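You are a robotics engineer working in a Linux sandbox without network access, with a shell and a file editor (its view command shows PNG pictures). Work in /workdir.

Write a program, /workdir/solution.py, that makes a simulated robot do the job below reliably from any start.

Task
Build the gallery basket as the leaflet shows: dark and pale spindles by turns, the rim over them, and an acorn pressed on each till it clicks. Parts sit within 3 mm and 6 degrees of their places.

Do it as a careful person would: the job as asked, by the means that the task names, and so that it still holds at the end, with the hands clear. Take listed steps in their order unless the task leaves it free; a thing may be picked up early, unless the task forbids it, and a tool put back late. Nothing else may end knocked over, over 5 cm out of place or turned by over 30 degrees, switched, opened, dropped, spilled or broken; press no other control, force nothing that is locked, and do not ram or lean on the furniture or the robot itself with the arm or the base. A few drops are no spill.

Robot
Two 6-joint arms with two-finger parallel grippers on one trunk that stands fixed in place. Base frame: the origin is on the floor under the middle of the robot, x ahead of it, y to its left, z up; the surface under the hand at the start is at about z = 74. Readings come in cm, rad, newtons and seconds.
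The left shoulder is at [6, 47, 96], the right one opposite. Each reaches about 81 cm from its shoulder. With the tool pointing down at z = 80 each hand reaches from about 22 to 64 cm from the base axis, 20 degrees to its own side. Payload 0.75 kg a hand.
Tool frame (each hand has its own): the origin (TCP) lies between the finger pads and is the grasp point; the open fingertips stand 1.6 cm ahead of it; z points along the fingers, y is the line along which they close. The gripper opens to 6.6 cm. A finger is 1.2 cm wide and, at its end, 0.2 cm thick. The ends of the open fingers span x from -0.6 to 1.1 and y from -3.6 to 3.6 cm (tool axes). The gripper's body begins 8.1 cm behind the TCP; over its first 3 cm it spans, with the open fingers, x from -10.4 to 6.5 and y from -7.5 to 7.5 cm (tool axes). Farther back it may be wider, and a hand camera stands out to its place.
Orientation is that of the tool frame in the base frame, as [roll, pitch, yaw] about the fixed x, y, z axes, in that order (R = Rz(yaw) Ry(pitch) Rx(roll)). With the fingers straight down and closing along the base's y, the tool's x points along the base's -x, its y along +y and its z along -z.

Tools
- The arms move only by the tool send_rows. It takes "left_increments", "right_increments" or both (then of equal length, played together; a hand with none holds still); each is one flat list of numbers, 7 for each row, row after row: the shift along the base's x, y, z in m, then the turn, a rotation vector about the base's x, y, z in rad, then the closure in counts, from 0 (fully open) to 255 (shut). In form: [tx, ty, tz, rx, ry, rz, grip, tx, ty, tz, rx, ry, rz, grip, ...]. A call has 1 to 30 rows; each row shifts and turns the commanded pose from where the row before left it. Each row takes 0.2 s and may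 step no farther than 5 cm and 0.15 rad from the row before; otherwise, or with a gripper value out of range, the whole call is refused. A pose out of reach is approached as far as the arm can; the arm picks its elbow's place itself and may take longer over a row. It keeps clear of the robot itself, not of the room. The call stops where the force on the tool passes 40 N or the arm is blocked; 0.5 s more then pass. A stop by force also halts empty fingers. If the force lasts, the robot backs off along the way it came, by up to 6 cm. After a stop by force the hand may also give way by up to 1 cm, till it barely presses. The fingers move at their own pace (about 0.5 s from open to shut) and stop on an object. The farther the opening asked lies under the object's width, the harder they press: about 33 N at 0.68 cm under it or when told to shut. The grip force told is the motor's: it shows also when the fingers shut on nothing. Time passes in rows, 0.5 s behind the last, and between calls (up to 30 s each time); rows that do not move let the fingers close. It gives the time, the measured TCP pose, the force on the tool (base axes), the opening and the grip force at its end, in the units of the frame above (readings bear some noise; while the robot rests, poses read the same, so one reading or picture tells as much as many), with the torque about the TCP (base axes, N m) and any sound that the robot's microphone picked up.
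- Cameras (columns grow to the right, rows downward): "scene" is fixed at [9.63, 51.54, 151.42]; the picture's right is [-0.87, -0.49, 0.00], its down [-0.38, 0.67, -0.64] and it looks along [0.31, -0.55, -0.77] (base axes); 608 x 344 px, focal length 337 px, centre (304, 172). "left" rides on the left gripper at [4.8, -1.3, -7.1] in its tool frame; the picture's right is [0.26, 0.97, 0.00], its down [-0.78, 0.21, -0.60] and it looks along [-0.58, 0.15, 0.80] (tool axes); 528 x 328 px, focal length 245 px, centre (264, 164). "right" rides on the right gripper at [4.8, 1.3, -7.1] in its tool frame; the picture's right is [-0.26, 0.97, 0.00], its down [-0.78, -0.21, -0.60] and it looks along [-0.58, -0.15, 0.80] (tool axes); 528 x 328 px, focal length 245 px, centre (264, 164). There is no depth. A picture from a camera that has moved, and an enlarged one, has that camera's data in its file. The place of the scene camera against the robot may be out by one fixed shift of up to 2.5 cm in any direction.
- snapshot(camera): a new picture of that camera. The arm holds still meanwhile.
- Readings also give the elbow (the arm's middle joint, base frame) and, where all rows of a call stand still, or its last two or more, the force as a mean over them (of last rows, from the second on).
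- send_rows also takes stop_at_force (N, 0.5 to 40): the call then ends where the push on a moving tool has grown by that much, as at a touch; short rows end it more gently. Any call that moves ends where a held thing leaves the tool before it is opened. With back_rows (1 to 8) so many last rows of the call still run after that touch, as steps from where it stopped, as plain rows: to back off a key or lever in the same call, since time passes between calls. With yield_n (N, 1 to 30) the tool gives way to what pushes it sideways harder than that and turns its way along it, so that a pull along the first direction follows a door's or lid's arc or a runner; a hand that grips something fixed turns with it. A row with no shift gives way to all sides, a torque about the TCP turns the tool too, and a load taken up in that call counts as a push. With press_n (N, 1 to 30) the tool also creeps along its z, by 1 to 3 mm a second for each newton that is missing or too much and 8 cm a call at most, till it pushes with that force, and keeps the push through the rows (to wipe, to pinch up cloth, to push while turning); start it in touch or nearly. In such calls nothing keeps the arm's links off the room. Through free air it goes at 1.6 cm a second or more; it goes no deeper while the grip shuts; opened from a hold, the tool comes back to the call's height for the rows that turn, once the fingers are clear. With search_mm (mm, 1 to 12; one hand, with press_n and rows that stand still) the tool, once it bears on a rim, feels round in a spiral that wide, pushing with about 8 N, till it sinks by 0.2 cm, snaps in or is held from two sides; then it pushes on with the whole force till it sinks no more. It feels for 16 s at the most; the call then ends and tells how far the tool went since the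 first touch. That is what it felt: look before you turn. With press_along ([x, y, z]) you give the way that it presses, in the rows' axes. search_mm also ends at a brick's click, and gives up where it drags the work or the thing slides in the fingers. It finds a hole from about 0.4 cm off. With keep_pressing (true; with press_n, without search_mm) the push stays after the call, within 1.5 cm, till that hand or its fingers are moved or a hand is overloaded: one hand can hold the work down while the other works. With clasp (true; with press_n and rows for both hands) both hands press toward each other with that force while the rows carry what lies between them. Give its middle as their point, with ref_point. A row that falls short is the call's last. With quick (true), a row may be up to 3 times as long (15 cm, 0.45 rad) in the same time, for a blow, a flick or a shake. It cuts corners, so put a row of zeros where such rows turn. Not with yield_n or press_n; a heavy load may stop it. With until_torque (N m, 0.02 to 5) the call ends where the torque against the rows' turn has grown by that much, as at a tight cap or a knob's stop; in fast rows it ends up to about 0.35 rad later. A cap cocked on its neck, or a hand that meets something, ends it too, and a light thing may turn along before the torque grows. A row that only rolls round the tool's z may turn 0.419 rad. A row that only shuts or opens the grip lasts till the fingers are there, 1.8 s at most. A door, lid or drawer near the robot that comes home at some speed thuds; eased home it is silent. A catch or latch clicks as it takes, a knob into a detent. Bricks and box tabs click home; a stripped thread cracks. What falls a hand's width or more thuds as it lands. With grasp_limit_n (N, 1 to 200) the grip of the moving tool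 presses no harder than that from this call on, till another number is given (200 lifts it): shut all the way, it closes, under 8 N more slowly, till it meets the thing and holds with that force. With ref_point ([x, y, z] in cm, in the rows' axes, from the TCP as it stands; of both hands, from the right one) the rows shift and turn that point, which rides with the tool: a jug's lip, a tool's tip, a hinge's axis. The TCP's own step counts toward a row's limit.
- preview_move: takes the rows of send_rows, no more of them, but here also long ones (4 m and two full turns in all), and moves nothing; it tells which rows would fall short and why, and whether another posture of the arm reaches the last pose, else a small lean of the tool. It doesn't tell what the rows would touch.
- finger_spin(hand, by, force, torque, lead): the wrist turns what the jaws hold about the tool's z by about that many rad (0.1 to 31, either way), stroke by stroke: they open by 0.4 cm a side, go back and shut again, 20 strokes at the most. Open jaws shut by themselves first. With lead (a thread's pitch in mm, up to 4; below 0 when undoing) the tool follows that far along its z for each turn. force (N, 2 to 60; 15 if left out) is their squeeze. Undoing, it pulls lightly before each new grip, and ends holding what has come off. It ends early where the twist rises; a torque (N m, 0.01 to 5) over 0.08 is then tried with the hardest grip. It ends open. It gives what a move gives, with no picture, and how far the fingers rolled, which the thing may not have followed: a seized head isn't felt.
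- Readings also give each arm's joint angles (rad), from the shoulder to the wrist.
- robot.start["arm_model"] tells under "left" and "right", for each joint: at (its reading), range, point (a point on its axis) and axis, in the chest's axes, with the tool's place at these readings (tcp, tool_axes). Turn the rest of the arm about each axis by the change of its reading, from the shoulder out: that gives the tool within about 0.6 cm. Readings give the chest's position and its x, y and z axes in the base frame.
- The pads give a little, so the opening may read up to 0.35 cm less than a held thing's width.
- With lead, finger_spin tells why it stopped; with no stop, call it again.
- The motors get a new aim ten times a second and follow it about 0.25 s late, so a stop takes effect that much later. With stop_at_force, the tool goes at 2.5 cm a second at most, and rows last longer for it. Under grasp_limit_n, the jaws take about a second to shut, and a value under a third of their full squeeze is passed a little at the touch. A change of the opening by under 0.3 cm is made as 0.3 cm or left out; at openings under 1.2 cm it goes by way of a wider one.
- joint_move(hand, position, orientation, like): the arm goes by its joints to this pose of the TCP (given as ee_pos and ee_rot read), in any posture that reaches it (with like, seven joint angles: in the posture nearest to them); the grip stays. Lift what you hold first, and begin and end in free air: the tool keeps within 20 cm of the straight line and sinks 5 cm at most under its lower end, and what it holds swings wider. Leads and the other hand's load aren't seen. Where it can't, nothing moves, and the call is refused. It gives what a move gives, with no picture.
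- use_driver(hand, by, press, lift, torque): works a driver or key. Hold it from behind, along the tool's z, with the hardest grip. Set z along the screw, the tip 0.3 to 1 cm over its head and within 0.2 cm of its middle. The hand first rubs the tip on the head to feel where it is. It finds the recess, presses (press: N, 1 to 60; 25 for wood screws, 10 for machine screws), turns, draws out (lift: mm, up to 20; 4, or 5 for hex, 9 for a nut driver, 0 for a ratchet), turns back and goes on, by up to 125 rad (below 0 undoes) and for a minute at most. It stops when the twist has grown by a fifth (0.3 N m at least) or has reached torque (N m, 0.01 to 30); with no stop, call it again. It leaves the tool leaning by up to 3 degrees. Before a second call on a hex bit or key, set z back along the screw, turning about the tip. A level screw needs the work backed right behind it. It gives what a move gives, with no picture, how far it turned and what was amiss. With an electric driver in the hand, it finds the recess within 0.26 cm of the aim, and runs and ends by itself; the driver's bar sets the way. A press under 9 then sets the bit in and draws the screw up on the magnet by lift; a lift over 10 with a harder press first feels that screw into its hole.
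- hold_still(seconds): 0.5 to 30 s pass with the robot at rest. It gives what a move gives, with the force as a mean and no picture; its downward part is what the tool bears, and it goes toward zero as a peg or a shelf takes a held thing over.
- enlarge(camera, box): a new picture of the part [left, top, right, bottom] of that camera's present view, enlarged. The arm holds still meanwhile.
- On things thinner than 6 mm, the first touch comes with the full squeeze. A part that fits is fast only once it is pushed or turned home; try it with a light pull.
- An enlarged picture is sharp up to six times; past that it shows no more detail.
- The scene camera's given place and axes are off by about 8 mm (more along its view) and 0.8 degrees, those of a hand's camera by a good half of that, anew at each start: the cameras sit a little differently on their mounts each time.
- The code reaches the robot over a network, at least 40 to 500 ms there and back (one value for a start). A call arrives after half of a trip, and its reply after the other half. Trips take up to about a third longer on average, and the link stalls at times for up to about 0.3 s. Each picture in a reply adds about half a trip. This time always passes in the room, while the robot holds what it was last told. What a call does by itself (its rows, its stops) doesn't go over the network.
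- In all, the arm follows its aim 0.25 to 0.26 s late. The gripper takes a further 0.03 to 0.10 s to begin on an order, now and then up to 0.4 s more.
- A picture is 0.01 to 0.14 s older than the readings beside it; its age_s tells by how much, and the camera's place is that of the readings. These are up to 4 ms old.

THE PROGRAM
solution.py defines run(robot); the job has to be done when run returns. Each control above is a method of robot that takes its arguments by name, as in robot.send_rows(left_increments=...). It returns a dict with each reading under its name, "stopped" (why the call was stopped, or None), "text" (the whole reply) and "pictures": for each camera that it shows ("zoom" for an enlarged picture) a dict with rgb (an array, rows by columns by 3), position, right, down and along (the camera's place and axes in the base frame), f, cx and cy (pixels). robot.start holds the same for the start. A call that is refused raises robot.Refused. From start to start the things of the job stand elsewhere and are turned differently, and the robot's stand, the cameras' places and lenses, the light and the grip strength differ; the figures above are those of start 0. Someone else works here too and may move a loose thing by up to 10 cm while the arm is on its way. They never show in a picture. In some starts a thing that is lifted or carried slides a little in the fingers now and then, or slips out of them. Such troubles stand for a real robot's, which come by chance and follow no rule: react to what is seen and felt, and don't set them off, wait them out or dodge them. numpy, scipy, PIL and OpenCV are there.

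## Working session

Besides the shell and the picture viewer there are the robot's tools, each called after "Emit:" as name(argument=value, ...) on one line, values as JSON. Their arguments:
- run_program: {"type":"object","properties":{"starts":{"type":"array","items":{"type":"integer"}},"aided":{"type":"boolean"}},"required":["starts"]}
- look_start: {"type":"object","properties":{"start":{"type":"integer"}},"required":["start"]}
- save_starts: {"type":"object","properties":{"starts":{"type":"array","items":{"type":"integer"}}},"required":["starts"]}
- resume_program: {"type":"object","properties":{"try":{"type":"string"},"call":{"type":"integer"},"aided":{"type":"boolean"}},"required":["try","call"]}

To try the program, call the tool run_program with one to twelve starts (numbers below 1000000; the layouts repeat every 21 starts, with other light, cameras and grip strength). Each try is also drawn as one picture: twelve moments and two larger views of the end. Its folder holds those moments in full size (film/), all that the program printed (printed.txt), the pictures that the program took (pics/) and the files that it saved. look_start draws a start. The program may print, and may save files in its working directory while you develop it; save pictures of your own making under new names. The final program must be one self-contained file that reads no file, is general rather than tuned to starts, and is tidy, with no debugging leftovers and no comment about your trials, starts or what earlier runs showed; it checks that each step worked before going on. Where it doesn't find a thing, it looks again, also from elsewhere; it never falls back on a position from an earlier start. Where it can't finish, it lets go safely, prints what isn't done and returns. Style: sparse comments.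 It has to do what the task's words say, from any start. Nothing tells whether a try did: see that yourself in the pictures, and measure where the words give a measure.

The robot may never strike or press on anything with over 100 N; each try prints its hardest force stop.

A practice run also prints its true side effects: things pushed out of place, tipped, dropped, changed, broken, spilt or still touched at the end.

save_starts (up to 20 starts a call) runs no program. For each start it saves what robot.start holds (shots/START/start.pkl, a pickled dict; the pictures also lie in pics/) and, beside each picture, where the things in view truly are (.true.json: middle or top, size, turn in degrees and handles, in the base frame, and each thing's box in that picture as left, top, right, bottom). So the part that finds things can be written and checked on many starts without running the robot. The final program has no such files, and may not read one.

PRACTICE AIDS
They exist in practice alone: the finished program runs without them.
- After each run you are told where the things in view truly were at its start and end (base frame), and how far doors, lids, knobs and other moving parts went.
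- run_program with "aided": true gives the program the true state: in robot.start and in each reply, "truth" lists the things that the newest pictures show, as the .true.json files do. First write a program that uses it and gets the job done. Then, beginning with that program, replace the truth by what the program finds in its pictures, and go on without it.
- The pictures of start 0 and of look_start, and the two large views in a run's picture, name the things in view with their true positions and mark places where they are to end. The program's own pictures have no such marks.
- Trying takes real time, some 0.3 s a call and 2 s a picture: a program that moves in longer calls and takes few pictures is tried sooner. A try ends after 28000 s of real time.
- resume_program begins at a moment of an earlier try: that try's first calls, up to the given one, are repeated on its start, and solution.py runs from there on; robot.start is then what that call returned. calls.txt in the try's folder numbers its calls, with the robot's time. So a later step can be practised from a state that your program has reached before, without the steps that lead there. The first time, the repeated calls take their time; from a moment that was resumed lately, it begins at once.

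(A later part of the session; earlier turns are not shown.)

Emit:
run_program(starts=[54,55,56,57,58,59,60,61,62,66,67,72])

```text
start 54: the program ran to its end; ended at 1550 s after 957 calls; force stops 0; side effects: none; picture: runs/030_start54/film.png
truly, at the start (base frame, cm): basket dish middle [40.5, 13.8, 74.9], turned 88.0 degrees; walnut spindle middle [51.9, -14.5, 79.6], turned 108.0 degrees; maple spindle middle [56.5, 37.2, 79.6], turned 94.0 degrees; walnut spindle middle [53.4, -19.3, 79.6], turned 108.0 degrees; maple spindle middle [56.9, 32.3, 79.6], turned 94.0 degrees; walnut spindle middle [54.9, -24.1, 79.6], turned 108.0 degrees; maple spindle middle [57.3, 27.3, 79.6], turned 94.0 degrees; walnut spindle middle [56.4, -28.8, 79.6], turned 108.0 degrees; maple spindle middle [57.6, 22.3, 79.6], turned 94.0 degrees; basket rim middle [37.3, 34.4, 74.6], turned 178.0 degrees; acorn finial middle [57.0, 5.0, 74.9], turned -41.0 degrees; acorn finial middle [60.0, 10.8, 74.9], turned 131.0 degrees; acorn finial middle [31.9, -4.0, 74.9], turned -77.0 degrees; acorn finial middle [43.7, -10.1, 74.9], turned 77.0 degrees; acorn finial middle [36.2, -26.6, 74.9], turned 176.0 degrees; acorn finial middle [32.6, -12.4, 74.9], turned -36.0 degrees
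truly, at the end (base frame, cm): basket dish middle [38.4, -0.8, 74.9], turned 77.0 degrees; walnut spindle middle [42.5, -7.4, 79.4], turned 124.0 degrees; maple spindle middle [36.7, -8.4, 79.4], turned 42.0 degrees; walnut spindle middle [31.8, -4.9, 79.4], turned 137.0 degrees; maple spindle middle [46.0, -2.5, 79.5], turned 50.0 degrees; walnut spindle middle [34.2, 5.9, 79.5], turned 131.0 degrees; walnut spindle middle [45.0, 3.4, 79.4], turned 133.0 degrees; maple spindle middle [40.1, 6.8, 79.4], turned 57.0 degrees; basket rim middle [38.4, -0.7, 82.6], turned 77.0 degrees; acorn finial middle [45.0, 3.4, 84.4], turned 15.0 degrees; acorn finial middle [34.2, 5.9, 84.4], turned -124.0 degrees; acorn finial middle [36.7, -8.4, 84.4], turned 4.0 degrees; acorn finial middle [40.1, 6.8, 84.4], turned 19.0 degrees; acorn finial middle [42.5, -7.4, 84.4], turned 109.0 degrees; acorn finial middle [31.8, -4.9, 84.4], turned 144.0 degrees; acorn finial middle [30.8, 1.0, 84.4], turned 20.0 degrees
seated [4, 4, 1, 8] unclicked 0 setbacks 0

start 55: the program ran to its end; ended at 548 s after 336 calls; force stops 0; side effects: none; picture: runs/030_start55/film.png
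truly, at the start (base frame, cm): basket dish middle [43.1, 9.3, 74.9], turned -90.0 degrees; walnut spindle middle [41.0, -10.3, 79.6], turned 100.0 degrees; maple spindle middle [53.7, 41.0, 79.6], turned 75.0 degrees; walnut spindle middle [41.9, -15.2, 79.6], turned 100.0 degrees; maple spindle middle [52.4, 36.1, 79.6], turned 75.0 degrees; walnut spindle middle [42.8, -20.1, 79.6], turned 100.0 degrees; maple spindle middle [51.1, 31.3, 79.6], turned 75.0 degrees; walnut spindle middle [43.7, -25.0, 79.6], turned 100.0 degrees; maple spindle middle [49.8, 26.5, 79.6], turned 75.0 degrees; basket rim middle [34.7, 36.1, 74.6], turned -9.0 degrees; acorn finial middle [27.2, -6.0, 74.9], turned -169.0 degrees; acorn finial middle [51.4, -18.7, 74.9], turned -89.0 degrees; acorn finial middle [52.3, -10.5, 74.9], turned 79.0 degrees; acorn finial middle [29.5, 9.7, 74.9], turned 115.0 degrees; acorn finial middle [25.8, -26.7, 74.9], turned -142.0 degrees; acorn finial middle [34.3, -30.3, 74.9], turned -176.0 degrees
truly, at the end (base frame, cm): basket dish middle [30.5, 1.5, 74.9], turned -83.0 degrees; walnut spindle middle [38.3, 2.5, 79.4], turned -71.0 degrees; maple spindle middle [53.7, 41.0, 79.6], turned 75.0 degrees; walnut spindle middle [22.8, 0.6, 79.4], turned 78.0 degrees; maple spindle middle [52.4, 36.1, 79.6], turned 75.0 degrees; walnut spindle middle [31.5, -6.2, 79.4], turned 130.0 degrees; maple spindle middle [51.1, 31.3, 79.6], turned 75.0 degrees; walnut spindle middle [29.6, 9.3, 79.4], turned 141.0 degrees; maple spindle middle [49.8, 26.5, 79.6], turned 75.0 degrees; basket rim middle [34.7, 36.1, 74.6], turned -9.0 degrees; acorn finial middle [24.3, -15.3, 74.9], turned -67.0 degrees; acorn finial middle [51.4, -18.7, 74.9], turned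 -89.0 degrees; acorn finial middle [52.3, -10.5, 74.9], turned 79.0 degrees; acorn finial middle [33.7, 23.7, 74.9], turned -6.0 degrees; acorn finial middle [25.8, -26.7, 74.9], turned -142.0 degrees; acorn finial middle [34.3, -30.3, 74.9], turned -176.0 degrees
Not done: 4 pale part(s) not in place
Not done: 1 rim part(s) not in place
Not done: 8 acorn part(s) not in place
seated [4, 0, 0, 0] unclicked 0 setbacks 26

start 56: the program ran to its end; ended at 1436 s after 1021 calls; force stops 0; side effects: none; picture: runs/030_start56/film.png
truly, at the start (base frame, cm): basket dish middle [57.1, 10.6, 74.9], turned -90.0 degrees; walnut spindle middle [60.8, -5.1, 79.6], turned 85.0 degrees; maple spindle middle [61.4, 43.6, 79.6], turned 83.0 degrees; walnut spindle middle [60.3, -10.1, 79.6], turned 85.0 degrees; maple spindle middle [60.8, 38.6, 79.6], turned 83.0 degrees; walnut spindle middle [59.9, -15.1, 79.6], turned 85.0 degrees; maple spindle middle [60.2, 33.6, 79.6], turned 83.0 degrees; walnut spindle middle [59.4, -20.0, 79.6], turned 85.0 degrees; maple spindle middle [59.6, 28.7, 79.6], turned 83.0 degrees; basket rim middle [43.3, 43.0, 74.6], turned -171.0 degrees; acorn finial middle [51.4, 23.9, 74.9], turned -107.0 degrees; acorn finial middle [67.2, -15.4, 74.9], turned -98.0 degrees; acorn finial middle [46.5, 28.1, 74.9], turned 34.0 degrees; acorn finial middle [37.7, 10.5, 74.9], turned 141.0 degrees; acorn finial middle [37.3, -13.9, 74.9], turned 26.0 degrees; acorn finial middle [47.4, -9.8, 74.9], turned 29.0 degrees
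truly, at the end (base frame, cm): basket dish middle [41.7, -1.0, 74.9], turned -94.0 degrees; walnut spindle middle [47.6, 4.1, 79.4], turned 98.0 degrees; maple spindle middle [49.4, -1.6, 79.5], turned 34.0 degrees; walnut spindle middle [36.6, 4.9, 79.4], turned 107.0 degrees; maple spindle middle [41.1, -8.8, 79.4], turned 37.0 degrees; walnut spindle middle [46.7, -6.9, 79.4], turned 99.0 degrees; maple spindle middle [42.2, 6.7, 79.4], turned 52.0 degrees; walnut spindle middle [35.7, -6.1, 79.4], turned 125.0 degrees; basket rim middle [41.6, -1.0, 82.6], turned 86.0 degrees; acorn finial middle [42.2, 6.7, 84.4], turned -113.0 degrees; acorn finial middle [46.7, -6.9, 84.4], turned -47.0 degrees; acorn finial middle [36.6, 4.9, 84.4], turned -126.0 degrees; acorn finial middle [47.6, 4.1, 84.4], turned 1.0 degrees; acorn finial middle [33.9, -0.5, 84.4], turned -179.0 degrees; acorn finial middle [49.4, -1.6, 84.4], turned 136.0 degrees; acorn finial middle [41.1, -8.8, 84.4], turned 75.0 degrees
seated [4, 4, 1, 8] unclicked 0 setbacks 0

start 57: the program ran to its end; ended at 1421 s after 1064 calls; force stops 0; side effects: none; picture: runs/030_start57/film.png
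truly, at the start (base frame, cm): basket dish middle [53.9, -0.7, 74.9], turned -180.0 degrees; walnut spindle middle [54.9, -19.6, 79.6], turned 93.0 degrees; maple spindle middle [61.1, 30.7, 79.6], turned 72.0 degrees; walnut spindle middle [55.1, -24.6, 79.6], turned 93.0 degrees; maple spindle middle [59.6, 25.9, 79.6], turned 72.0 degrees; walnut spindle middle [55.4, -29.6, 79.6], turned 93.0 degrees; maple spindle middle [58.0, 21.1, 79.6], turned 72.0 degrees; walnut spindle middle [55.7, -34.6, 79.6], turned 93.0 degrees; maple spindle middle [56.5, 16.4, 79.6], turned 72.0 degrees; basket rim middle [40.9, 20.7, 74.6], turned -101.0 degrees; acorn finial middle [29.5, -32.1, 74.9], turned 121.0 degrees; acorn finial middle [47.6, -22.9, 74.9], turned -78.0 degrees; acorn finial middle [41.6, -32.0, 74.9], turned 115.0 degrees; acorn finial middle [58.0, -13.2, 74.9], turned -76.0 degrees; acorn finial middle [35.1, -46.2, 74.9], turned 146.0 degrees; acorn finial middle [45.0, -43.0, 74.9], turned -26.0 degrees
truly, at the end (base frame, cm): basket dish middle [36.7, -0.2, 74.9], turned -177.0 degrees; maple spindle middle [44.5, 0.2, 79.4], turned 36.0 degrees; maple spindle middle [36.3, 7.5, 79.4], turned 33.0 degrees; walnut spindle middle [41.9, 5.5, 79.4], turned 127.0 degrees; maple spindle middle [37.1, -8.0, 79.4], turned 44.0 degrees; basket rim middle [36.7, -0.3, 82.6], turned -87.0 degrees; acorn finial middle [30.9, 5.0, 84.4], turned 109.0 degrees; acorn finial middle [37.1, -8.0, 84.4], turned 9.0 degrees; acorn finial middle [28.9, -0.6, 84.4], turned 142.0 degrees; acorn finial middle [41.9, 5.5, 84.4], turned 143.0 degrees; acorn finial middle [44.5, 0.2, 84.4], turned 144.0 degrees; acorn finial middle [36.3, 7.5, 84.4], turned 64.0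 degrees; acorn finial middle [31.5, -6.0, 84.4], turned 7.0 degrees; acorn finial middle [42.5, -5.5, 84.4], turned -45.0 degrees; drive disc middle [43.0, -61.5, 74.4], turned -90.0 degrees; mill spring middle [40.0, -69.5, 74.9], turned -90.0 degrees
seated [4, 4, 1, 8] unclicked 0 setbacks 2

start 58: the program ran to its end; ended at 1548 s after 1184 calls; force stops 0; side effects: none; picture: runs/030_start58/film.png
truly, at the start (base frame, cm): basket dish middle [39.4, -3.3, 74.9], turned -100.0 degrees; walnut spindle middle [51.5, -19.1, 79.6], turned 89.0 degrees; maple spindle middle [59.1, 27.6, 79.6], turned 88.0 degrees; walnut spindle middle [51.4, -24.1, 79.6], turned 89.0 degrees; maple spindle middle [58.9, 22.6, 79.6], turned 88.0 degrees; walnut spindle middle [51.4, -29.1, 79.6], turned 89.0 degrees; maple spindle middle [58.6, 17.6, 79.6], turned 88.0 degrees; walnut spindle middle [51.3, -34.1, 79.6], turned 89.0 degrees; maple spindle middle [58.4, 12.6, 79.6], turned 88.0 degrees; basket rim middle [31.5, 21.9, 74.6], turned -65.0 degrees; acorn finial middle [34.2, -35.5, 74.9], turned 32.0 degrees; acorn finial middle [59.6, 1.5, 74.9], turned 53.0 degrees; acorn finial middle [27.4, -25.8, 74.9], turned -86.0 degrees; acorn finial middle [57.0, -41.9, 74.9], turned -158.0 degrees; acorn finial middle [33.5, -27.5, 74.9], turned 82.0 degrees; acorn finial middle [45.1, -30.4, 74.9], turned 117.0 degrees
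truly, at the end (base frame, cm): basket dish middle [34.4, -2.2, 74.9], turned -101.0 degrees; walnut spindle middle [30.0, 4.3, 79.4], turned 114.0 degrees; maple spindle middle [35.9, 5.5, 79.5], turned 55.0 degrees; walnut spindle middle [38.7, -8.7, 79.4], turned 109.0 degrees; walnut spindle middle [27.9, -6.6, 79.5], turned 131.0 degrees; maple spindle middle [42.0, -3.7, 79.4], turned 50.0 degrees; maple spindle middle [32.9, -9.9, 79.4], turned 46.0 degrees; basket rim middle [34.4, -2.2, 82.6], turned -56.0 degrees; acorn finial middle [38.7, -8.7, 84.4], turned -44.0 degrees; acorn finial middle [35.9, 5.5, 84.4], turned -52.0 degrees; acorn finial middle [42.0, -3.7, 84.4], turned 22.0 degrees; acorn finial middle [26.7, -0.7, 84.4], turned -51.0 degrees; acorn finial middle [32.9, -9.9, 84.4], turned -41.0 degrees; acorn finial middle [27.9, -6.6, 84.4], turned -32.0 degrees; acorn finial middle [30.0, 4.3, 84.4], turned -22.0 degrees; acorn finial middle [40.9, 2.1, 84.4], turned -32.0 degrees
seated [4, 4, 1, 8] unclicked 0 setbacks 5

start 59: the program ran to its end; ended at 1514 s after 957 calls; force stops 0; side effects: none; picture: runs/030_start59/film.png
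truly, at the start (base frame, cm): basket dish middle [48.3, 1.5, 74.9], turned 0.0 degrees; walnut spindle middle [57.3, -18.1, 79.6], turned 101.0 degrees; maple spindle middle [56.8, 30.8, 79.6], turned 90.0 degrees; walnut spindle middle [58.2, -23.0, 79.6], turned 101.0 degrees; maple spindle middle [56.8, 25.8, 79.6], turned 90.0 degrees; walnut spindle middle [59.2, -27.9, 79.6], turned 101.0 degrees; maple spindle middle [56.9, 20.8, 79.6], turned 90.0 degrees; walnut spindle middle [60.1, -32.8, 79.6], turned 101.0 degrees; maple spindle middle [56.9, 15.8, 79.6], turned 90.0 degrees; basket rim middle [40.4, 28.4, 74.6], turned -60.0 degrees; acorn finial middle [40.9, -12.0, 74.9], turned -18.0 degrees; acorn finial middle [49.8, -21.1, 74.9], turned 74.0 degrees; acorn finial middle [42.6, -46.5, 74.9], turned -128.0 degrees; acorn finial middle [32.7, 5.4, 74.9], turned 7.0 degrees; acorn finial middle [49.7, -11.5, 74.9], turned -177.0 degrees; acorn finial middle [40.1, -28.1, 74.9], turned 127.0 degrees
truly, at the end (base frame, cm): basket dish middle [37.3, -0.7, 74.9], turned -2.0 degrees; maple spindle middle [45.1, -1.0, 79.4], turned 56.0 degrees; walnut spindle middle [42.7, -6.4, 79.4], turned 128.0 degrees; maple spindle middle [37.1, -8.5, 79.4], turned 46.0 degrees; walnut spindle middle [31.6, -6.1, 79.4], turned 138.0 degrees; maple spindle middle [37.6, 7.1, 79.4], turned 65.0 degrees; walnut spindle middle [43.0, 4.6, 79.4], turned 135.0 degrees; maple spindle middle [29.5, -0.5, 79.4], turned 57.0 degrees; basket rim middle [37.3, -0.7, 82.6], turned -47.0 degrees; acorn finial middle [31.7, -6.1, 84.4], turned 148.0 degrees; acorn finial middle [42.7, -6.4, 84.4], turned -81.0 degrees; acorn finial middle [29.5, -0.5, 84.4], turned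 123.0 degrees; acorn finial middle [32.0, 5.0, 84.4], turned -172.0 degrees; acorn finial middle [37.6, 7.1, 84.4], turned 57.0 degrees; acorn finial middle [37.1, -8.5, 84.4], turned -31.0 degrees; acorn finial middle [45.1, -1.0, 84.4], turned 12.0 degrees
seated [4, 4, 1, 8] unclicked 0 setbacks 1

start 60: the program ran to its end; ended at 1218 s after 955 calls; force stops 0; side effects: none; picture: runs/030_start60/film.png
truly, at the start (base frame, cm): basket dish middle [43.5, -3.6, 74.9], turned -88.0 degrees; walnut spindle middle [63.1, -19.3, 79.6], turned 73.0 degrees; maple spindle middle [55.1, 26.4, 79.6], turned 74.0 degrees; walnut spindle middle [61.6, -24.1, 79.6], turned 73.0 degrees; maple spindle middle [53.7, 21.6, 79.6], turned 74.0 degrees; walnut spindle middle [60.1, -28.8, 79.6], turned 73.0 degrees; maple spindle middle [52.3, 16.8, 79.6], turned 74.0 degrees; walnut spindle middle [58.6, -33.6, 79.6], turned 73.0 degrees; maple spindle middle [50.9, 12.0, 79.6], turned 74.0 degrees; basket rim middle [34.7, 23.2, 74.6], turned 88.0 degrees; acorn finial middle [32.9, -24.7, 74.9], turned 18.0 degrees; acorn finial middle [50.2, -18.8, 74.9], turned 101.0 degrees; acorn finial middle [32.0, -18.3, 74.9], turned -16.0 degrees; acorn finial middle [41.0, -24.8, 74.9], turned 39.0 degrees; acorn finial middle [29.6, 4.8, 74.9], turned 60.0 degrees; acorn finial middle [26.7, -43.0, 74.9], turned 85.0 degrees
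truly, at the end (base frame, cm): basket dish middle [34.6, -1.2, 74.9], turned -83.0 degrees; walnut spindle middle [39.3, 4.9, 79.4], turned 101.0 degrees; maple spindle middle [35.5, -9.0, 79.4], turned 41.0 degrees; walnut spindle middle [28.4, 3.5, 79.4], turned 111.0 degrees; maple spindle middle [33.5, 6.5, 79.4], turned 52.0 degrees; walnut spindle middle [40.7, -6.0, 79.4], turned 106.0 degrees; maple spindle middle [26.8, -2.2, 79.4], turned 40.0 degrees; walnut spindle middle [29.8, -7.4, 79.4], turned 124.0 degrees; maple spindle middle [42.3, -0.2, 79.4], turned 49.0 degrees; basket rim middle [34.5, -1.2, 82.6], turned 97.0 degrees; acorn finial middle [35.5, -9.0, 84.4], turned -43.0 degrees; acorn finial middle [40.7, -6.0, 84.4], turned -176.0 degrees; acorn finial middle [42.3, -0.2, 84.4], turned 28.0 degrees; acorn finial middle [26.8, -2.2, 84.4], turned -6.0 degrees; acorn finial middle [28.4, 3.5, 84.4], turned 9.0 degrees; acorn finial middle [29.8, -7.4, 84.4], turned -15.0 degrees
seated [4, 4, 1, 8] unclicked 0 setbacks 0

start 61: the program ran to its end; ended at 1455 s after 979 calls; force stops 0; side effects: none; picture: runs/030_start61/film.png
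truly, at the start (base frame, cm): basket dish middle [52.5, 16.4, 74.9], turned 176.0 degrees; walnut spindle middle [59.5, 1.3, 79.6], turned 95.0 degrees; maple spindle middle [54.5, 48.0, 79.6], turned 86.0 degrees; walnut spindle middle [60.0, -3.6, 79.6], turned 95.0 degrees; maple spindle middle [54.2, 43.0, 79.6], turned 86.0 degrees; walnut spindle middle [60.4, -8.6, 79.6], turned 95.0 degrees; maple spindle middle [53.8, 38.0, 79.6], turned 86.0 degrees; maple spindle middle [53.5, 33.0, 79.6], turned 86.0 degrees; basket rim middle [34.6, 43.3, 74.6], turned 163.0 degrees; acorn finial middle [38.0, -6.0, 74.9], turned 60.0 degrees; acorn finial middle [36.3, 3.0, 74.9], turned 10.0 degrees; acorn finial middle [36.4, 12.1, 74.9], turned 4.0 degrees; acorn finial middle [30.3, 8.0, 74.9], turned -32.0 degrees; acorn finial middle [34.1, -16.6, 74.9], turned -140.0 degrees; pepper mill foot middle [50.0, -69.5, 81.9], turned -90.0 degrees; mill spring middle [40.0, -49.5, 74.9], turned -90.0 degrees
truly, at the end (base frame, cm): basket dish middle [37.4, -0.9, 74.9], turned 161.0 degrees; walnut spindle middle [40.7, -7.9, 79.4], turned 73.0 degrees; walnut spindle middle [44.4, 2.5, 79.4], turned 107.0 degrees; maple spindle middle [44.7, -3.5, 79.5], turned 31.0 degrees; maple spindle middle [40.0, 6.5, 79.4], turned 45.0 degrees; basket rim middle [37.4, -0.9, 82.6], turned 161.0 degrees; acorn finial middle [34.0, 6.1, 84.4], turned -48.0 degrees; acorn finial middle [30.3, -4.3, 84.4], turned -30.0 degrees; acorn finial middle [44.4, 2.5, 84.4], turned 2.0 degrees; acorn finial middle [40.7, -7.9, 84.4], turned 13.0 degrees; acorn finial middle [40.0, 6.5, 84.4], turned -174.0 degrees; acorn finial middle [30.0, 1.7, 84.4], turned -179.0 degrees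; acorn finial middle [44.7, -3.5, 84.4], turned 4.0 degrees; mill spring middle [40.0, -49.5, 74.9], turned -90.0 degrees; drive disc middle [43.0, -41.5, 74.4], turned -90.0 degrees; mill head middle [54.0, -44.5, 76.0], turned -90.0 degrees
seated [4, 4, 1, 8] unclicked 0 setbacks 0

start 62: the program ran to its end; ended at 1773 s after 1305 calls; force stops 0; side effects: none; picture: runs/030_start62/film.png
truly, at the start (base frame, cm): basket dish middle [51.9, 5.9, 74.9], turned 165.0 degrees; walnut spindle middle [57.4, -10.1, 79.6], turned 103.0 degrees; maple spindle middle [57.5, 36.0, 79.6], turned 72.0 degrees; walnut spindle middle [58.5, -15.0, 79.6], turned 103.0 degrees; maple spindle middle [55.9, 31.2, 79.6], turned 72.0 degrees; walnut spindle middle [59.7, -19.9, 79.6], turned 103.0 degrees; maple spindle middle [54.4, 26.5, 79.6], turned 72.0 degrees; walnut spindle middle [60.8, -24.7, 79.6], turned 103.0 degrees; maple spindle middle [52.8, 21.7, 79.6], turned 72.0 degrees; basket rim middle [38.0, 36.1, 74.6], turned -171.0 degrees; acorn finial middle [31.4, 14.9, 74.9], turned 73.0 degrees; acorn finial middle [30.6, -15.4, 74.9], turned -66.0 degrees; acorn finial middle [44.5, -20.7, 74.9], turned -63.0 degrees; acorn finial middle [37.7, -27.9, 74.9], turned 175.0 degrees; acorn finial middle [32.6, 5.2, 74.9], turned 7.0 degrees; acorn finial middle [39.9, -19.3, 74.9], turned 105.0 degrees
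truly, at the end (base frame, cm): basket dish middle [36.6, -3.1, 74.9], turned 147.0 degrees; walnut spindle middle [40.9, 3.4, 79.5], turned 131.0 degrees; maple spindle middle [38.2, -10.7, 79.4], turned 15.0 degrees; walnut spindle middle [30.1, 1.2, 79.4], turned 147.0 degrees; walnut spindle middle [43.2, -7.4, 79.4], turned 125.0 degrees; maple spindle middle [35.1, 4.6, 79.4], turned 58.0 degrees; walnut spindle middle [32.3, -9.6, 79.5], turned 132.0 degrees; maple spindle middle [29.0, -4.7, 79.4], turned 45.0 degrees; basket rim middle [36.6, -3.1, 82.6], turned -168.0 degrees; acorn finial middle [30.1, 1.2, 84.4], turned -104.0 degrees; acorn finial middle [29.0, -4.7, 84.4], turned 105.0 degrees; acorn finial middle [32.4, -9.6, 84.4], turned -33.0 degrees; acorn finial middle [38.2, -10.8, 84.4], turned -42.0 degrees; acorn finial middle [35.1, 4.6, 84.4], turned -3.0 degrees; acorn finial middle [43.2, -7.4, 84.4], turned 48.0 degrees; acorn finial middle [40.9, 3.4, 84.4], turned 107.0 degrees
seated [4, 4, 1, 8] unclicked 0 setbacks 5

start 66: the program ran to its end; ended at 1155 s after 823 calls; force stops 23, the hardest at 48 N; side effects: basket acorn is still touched; picture: runs/030_start66/film.png
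truly, at the start (base frame, cm): basket dish middle [42.8, 7.5, 74.9], turned -8.0 degrees; walnut spindle middle [53.8, -14.7, 79.6], turned 93.0 degrees; maple spindle middle [53.5, 38.2, 79.6], turned 118.0 degrees; walnut spindle middle [54.0, -19.7, 79.6], turned 93.0 degrees; maple spindle middle [55.9, 33.8, 79.6], turned 118.0 degrees; walnut spindle middle [54.3, -24.7, 79.6], turned 93.0 degrees; maple spindle middle [58.3, 29.4, 79.6], turned 118.0 degrees; walnut spindle middle [54.6, -29.7, 79.6], turned 93.0 degrees; maple spindle middle [60.7, 25.0, 79.6], turned 118.0 degrees; basket rim middle [36.5, 35.4, 74.6], turned -71.0 degrees; acorn finial middle [35.7, -10.3, 74.9], turned -147.0 degrees; acorn finial middle [59.5, 11.5, 74.9], turned 114.0 degrees; acorn finial middle [57.7, -1.5, 74.9], turned -147.0 degrees; acorn finial middle [44.1, -17.8, 74.9], turned 175.0 degrees; acorn finial middle [36.4, -19.7, 74.9], turned -175.0 degrees; acorn finial middle [37.5, -36.8, 74.9], turned -167.0 degrees
truly, at the end (base frame, cm): basket dish middle [32.3, 0.2, 74.9], turned -8.0 degrees; walnut spindle middle [38.7, 5.1, 79.5], turned 105.0 degrees; maple spindle middle [31.3, -7.3, 79.5], turned 83.0 degrees; maple spindle middle [40.2, -0.7, 79.5], turned 88.0 degrees; walnut spindle middle [37.1, -5.8, 79.5], turned 157.0 degrees; walnut spindle middle [26.2, -4.3, 79.5], turned 151.0 degrees; maple spindle middle [33.5, 8.1, 79.5], turned 83.0 degrees; basket rim middle [32.5, 0.6, 82.7], turned -98.0 degrees; acorn finial middle [43.8, -9.9, 74.8], turned 128.0 degrees; acorn finial middle [39.3, 26.0, 75.2], turned -87.0 degrees; acorn finial middle [38.1, -27.7, 75.2], turned -57.0 degrees; acorn finial middle [45.9, -23.7, 74.9],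 turned 99.0 degrees; acorn finial middle [36.8, -18.6, 81.6], turned 91.0 degrees; acorn finial middle [35.8, -35.9, 74.9], turned -13.0 degrees; acorn finial middle [45.9, -35.7, 75.2], turned -38.0 degrees; acorn finial middle [46.3, -45.8, 74.9], turned 3.0 degrees
Not done: 8 acorn part(s) not in place
seated [4, 4, 1, 0] unclicked 0 setbacks 27

start 67: the program ran to its end; ended at 1475 s after 1092 calls; force stops 0; side effects: none; picture: runs/030_start67/film.png
truly, at the start (base frame, cm): basket dish middle [49.0, 6.5, 74.9], turned -90.0 degrees; walnut spindle middle [60.7, -7.1, 79.6], turned 87.0 degrees; maple spindle middle [57.1, 35.9, 79.6], turned 114.0 degrees; walnut spindle middle [60.4, -12.1, 79.6], turned 87.0 degrees; maple spindle middle [59.1, 31.3, 79.6], turned 114.0 degrees; walnut spindle middle [60.2, -17.1, 79.6], turned 87.0 degrees; maple spindle middle [61.1, 26.7, 79.6], turned 114.0 degrees; walnut spindle middle [59.9, -22.1, 79.6], turned 87.0 degrees; maple spindle middle [63.1, 22.1, 79.6], turned 114.0 degrees; basket rim middle [41.3, 33.4, 74.6], turned 106.0 degrees; acorn finial middle [73.0, -24.0, 74.9], turned -78.0 degrees; acorn finial middle [64.2, 8.9, 74.9], turned 175.0 degrees; acorn finial middle [32.1, 14.6, 74.9], turned -136.0 degrees; acorn finial middle [45.2, 18.8, 74.9], turned 145.0 degrees; acorn finial middle [27.2, 14.6, 74.9], turned -171.0 degrees; acorn finial middle [35.5, -1.7, 74.9], turned -21.0 degrees
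truly, at the end (base frame, cm): basket dish middle [37.3, -0.8, 74.9], turned -91.0 degrees; walnut spindle middle [42.9, 4.7, 79.4], turned 105.0 degrees; maple spindle middle [45.1, -0.9, 79.4], turned 75.0 degrees; walnut spindle middle [31.9, 4.8, 79.4], turned 115.0 degrees; maple spindle middle [37.4, 7.0, 79.4], turned 74.0 degrees; walnut spindle middle [42.8, -6.4, 79.4], turned 107.0 degrees; maple spindle middle [29.5, -0.7, 79.4], turned 74.0 degrees; walnut spindle middle [31.8, -6.2, 79.4], turned 131.0 degrees; maple spindle middle [37.3, -8.6, 79.4], turned 72.0 degrees; basket rim middle [37.3, -0.8, 82.6], turned 89.0 degrees; acorn finial middle [42.8, -6.4, 84.4], turned 30.0 degrees; acorn finial middle [31.9, 4.8, 84.4], turned -65.0 degrees; acorn finial middle [37.4, 7.0, 84.4], turned -139.0 degrees; acorn finial middle [42.9, 4.7, 84.4], turned -6.0 degrees; acorn finial middle [45.1, -0.9, 84.4], turned -140.0 degrees; acorn finial middle [31.8, -6.2, 84.4], turned 105.0 degrees
seated [4, 4, 1, 8] unclicked 0 setbacks 2

start 72: the program ran to its end; ended at 1701 s after 1266 calls; force stops 0; side effects: none; picture: runs/030_start72/film.png
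truly, at the start (base frame, cm): basket dish middle [45.7, 13.8, 74.9], turned -172.0 degrees; walnut spindle middle [56.7, -5.1, 79.6], turned 83.0 degrees; maple spindle middle [57.4, 44.2, 79.6], turned 95.0 degrees; walnut spindle middle [56.2, -10.0, 79.6], turned 83.0 degrees; maple spindle middle [57.8, 39.2, 79.6], turned 95.0 degrees; walnut spindle middle [55.6, -15.0, 79.6], turned 83.0 degrees; maple spindle middle [58.3, 34.2, 79.6], turned 95.0 degrees; walnut spindle middle [55.0, -19.9, 79.6], turned 83.0 degrees; maple spindle middle [58.8, 29.3, 79.6], turned 95.0 degrees; basket rim middle [43.4, 38.9, 74.6], turned -96.0 degrees; acorn finial middle [63.3, -3.4, 74.9], turned -57.0 degrees; acorn finial middle [44.1, -17.9, 74.9], turned -89.0 degrees; acorn finial middle [68.8, -30.9, 74.9], turned 51.0 degrees; acorn finial middle [52.5, -28.7, 74.9], turned -94.0 degrees; acorn finial middle [37.7, -13.5, 74.9], turned 58.0 degrees; acorn finial middle [34.7, -32.9, 74.9], turned -109.0 degrees
truly, at the end (base frame, cm): basket dish middle [41.6, -0.5, 74.9], turned 177.0 degrees; walnut spindle middle [47.4, 4.7, 79.4], turned 89.0 degrees; maple spindle middle [49.4, -1.0, 79.4], turned 41.0 degrees; walnut spindle middle [36.4, 5.3, 79.4], turned 103.0 degrees; maple spindle middle [41.2, -8.3, 79.5], turned 39.0 degrees; walnut spindle middle [46.8, -6.3, 79.4], turned 87.0 degrees; maple spindle middle [42.0, 7.2, 79.5], turned 51.0 degrees; maple spindle middle [33.8, -0.1, 79.4], turned 49.0 degrees; basket rim middle [41.6, -0.5, 82.6], turned 177.0 degrees; acorn finial middle [36.4, 5.3, 84.5], turned -105.0 degrees; acorn finial middle [41.2, -8.3, 84.4], turned 1.0 degrees; acorn finial middle [42.0, 7.2, 84.4], turned -79.0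 degrees; acorn finial middle [49.4, -0.9, 84.5], turned 74.0 degrees; acorn finial middle [33.8, -0.1, 84.4], turned 165.0 degrees; acorn finial middle [35.8, -5.8, 84.4], turned 132.0 degrees; acorn finial middle [46.8, -6.3, 84.4], turned -53.0 degrees
Not done: 1 acorn part(s) not in place
Not done: 2 acorn(s) did not click
seated [4, 4, 1, 7] unclicked 2 setbacks 27
```

```bash
cd /workdir; ls; wc -l src/*; cat build.sh; grep SETBACK runs/030_start55/log.txt | head -40
```

```text
build.sh
exp
log.txt
pics
res.sh
runs
shots
solution.py
src
start0
tile.py
tmp
  163 src/10_geometry.py
  358 src/20_vision.py
  301 src/30_arm.py
  126 src/35_room.py
  292 src/40_hands.py
  451 src/50_job.py
 1691 total
#!/bin/sh
cd /workdir; cat src/*.py exp/dev.py "$@" | grep -v '#final' > solution.py; python3 -c "import ast;ast.parse(open('solution.py').read())"; python3 -m pyflakes solution.py 2>/dev/null | head
[68] SETBACK the acorn part is not where it was
[184] SETBACK the right arm did not get through: out of reach
[290] SETBACK the pale part is not where it was
[294] SETBACK the pale part is not where it was
[298] SETBACK the pale part is not where it was
[302] SETBACK the pale part is not where it was
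[334] SETBACK the pale part cannot be taken where it lies
[334] SETBACK the pale part cannot be taken where it lies
[334] SETBACK the pale part cannot be taken where it lies
[334] SETBACK the pale part cannot be taken where it lies
[334] SETBACK the pale part cannot be taken where it lies
[334] SETBACK the pale part cannot be taken where it lies
[334] SETBACK the pale part cannot be taken where it lies
[334] SETBACK the pale part cannot be taken where it lies
[334] SETBACK the pale part cannot be taken where it lies
[334] SETBACK the pale part cannot be taken where it lies
[334] SETBACK the pale part cannot be taken where it lies
[334] SETBACK the pale part cannot be taken where it lies
[334] SETBACK the pale part cannot be taken where it lies
[334] SETBACK the pale part cannot be taken where it lies
[334] SETBACK the pale part cannot be taken where it lies
[334] SETBACK the pale part cannot be taken where it lies
[334] SETBACK the pale part cannot be taken where it lies
[334] SETBACK the pale part cannot be taken where it lies
[334] SETBACK the pale part cannot be taken where it lies
[334] SETBACK the pale part cannot be taken where it lies
```

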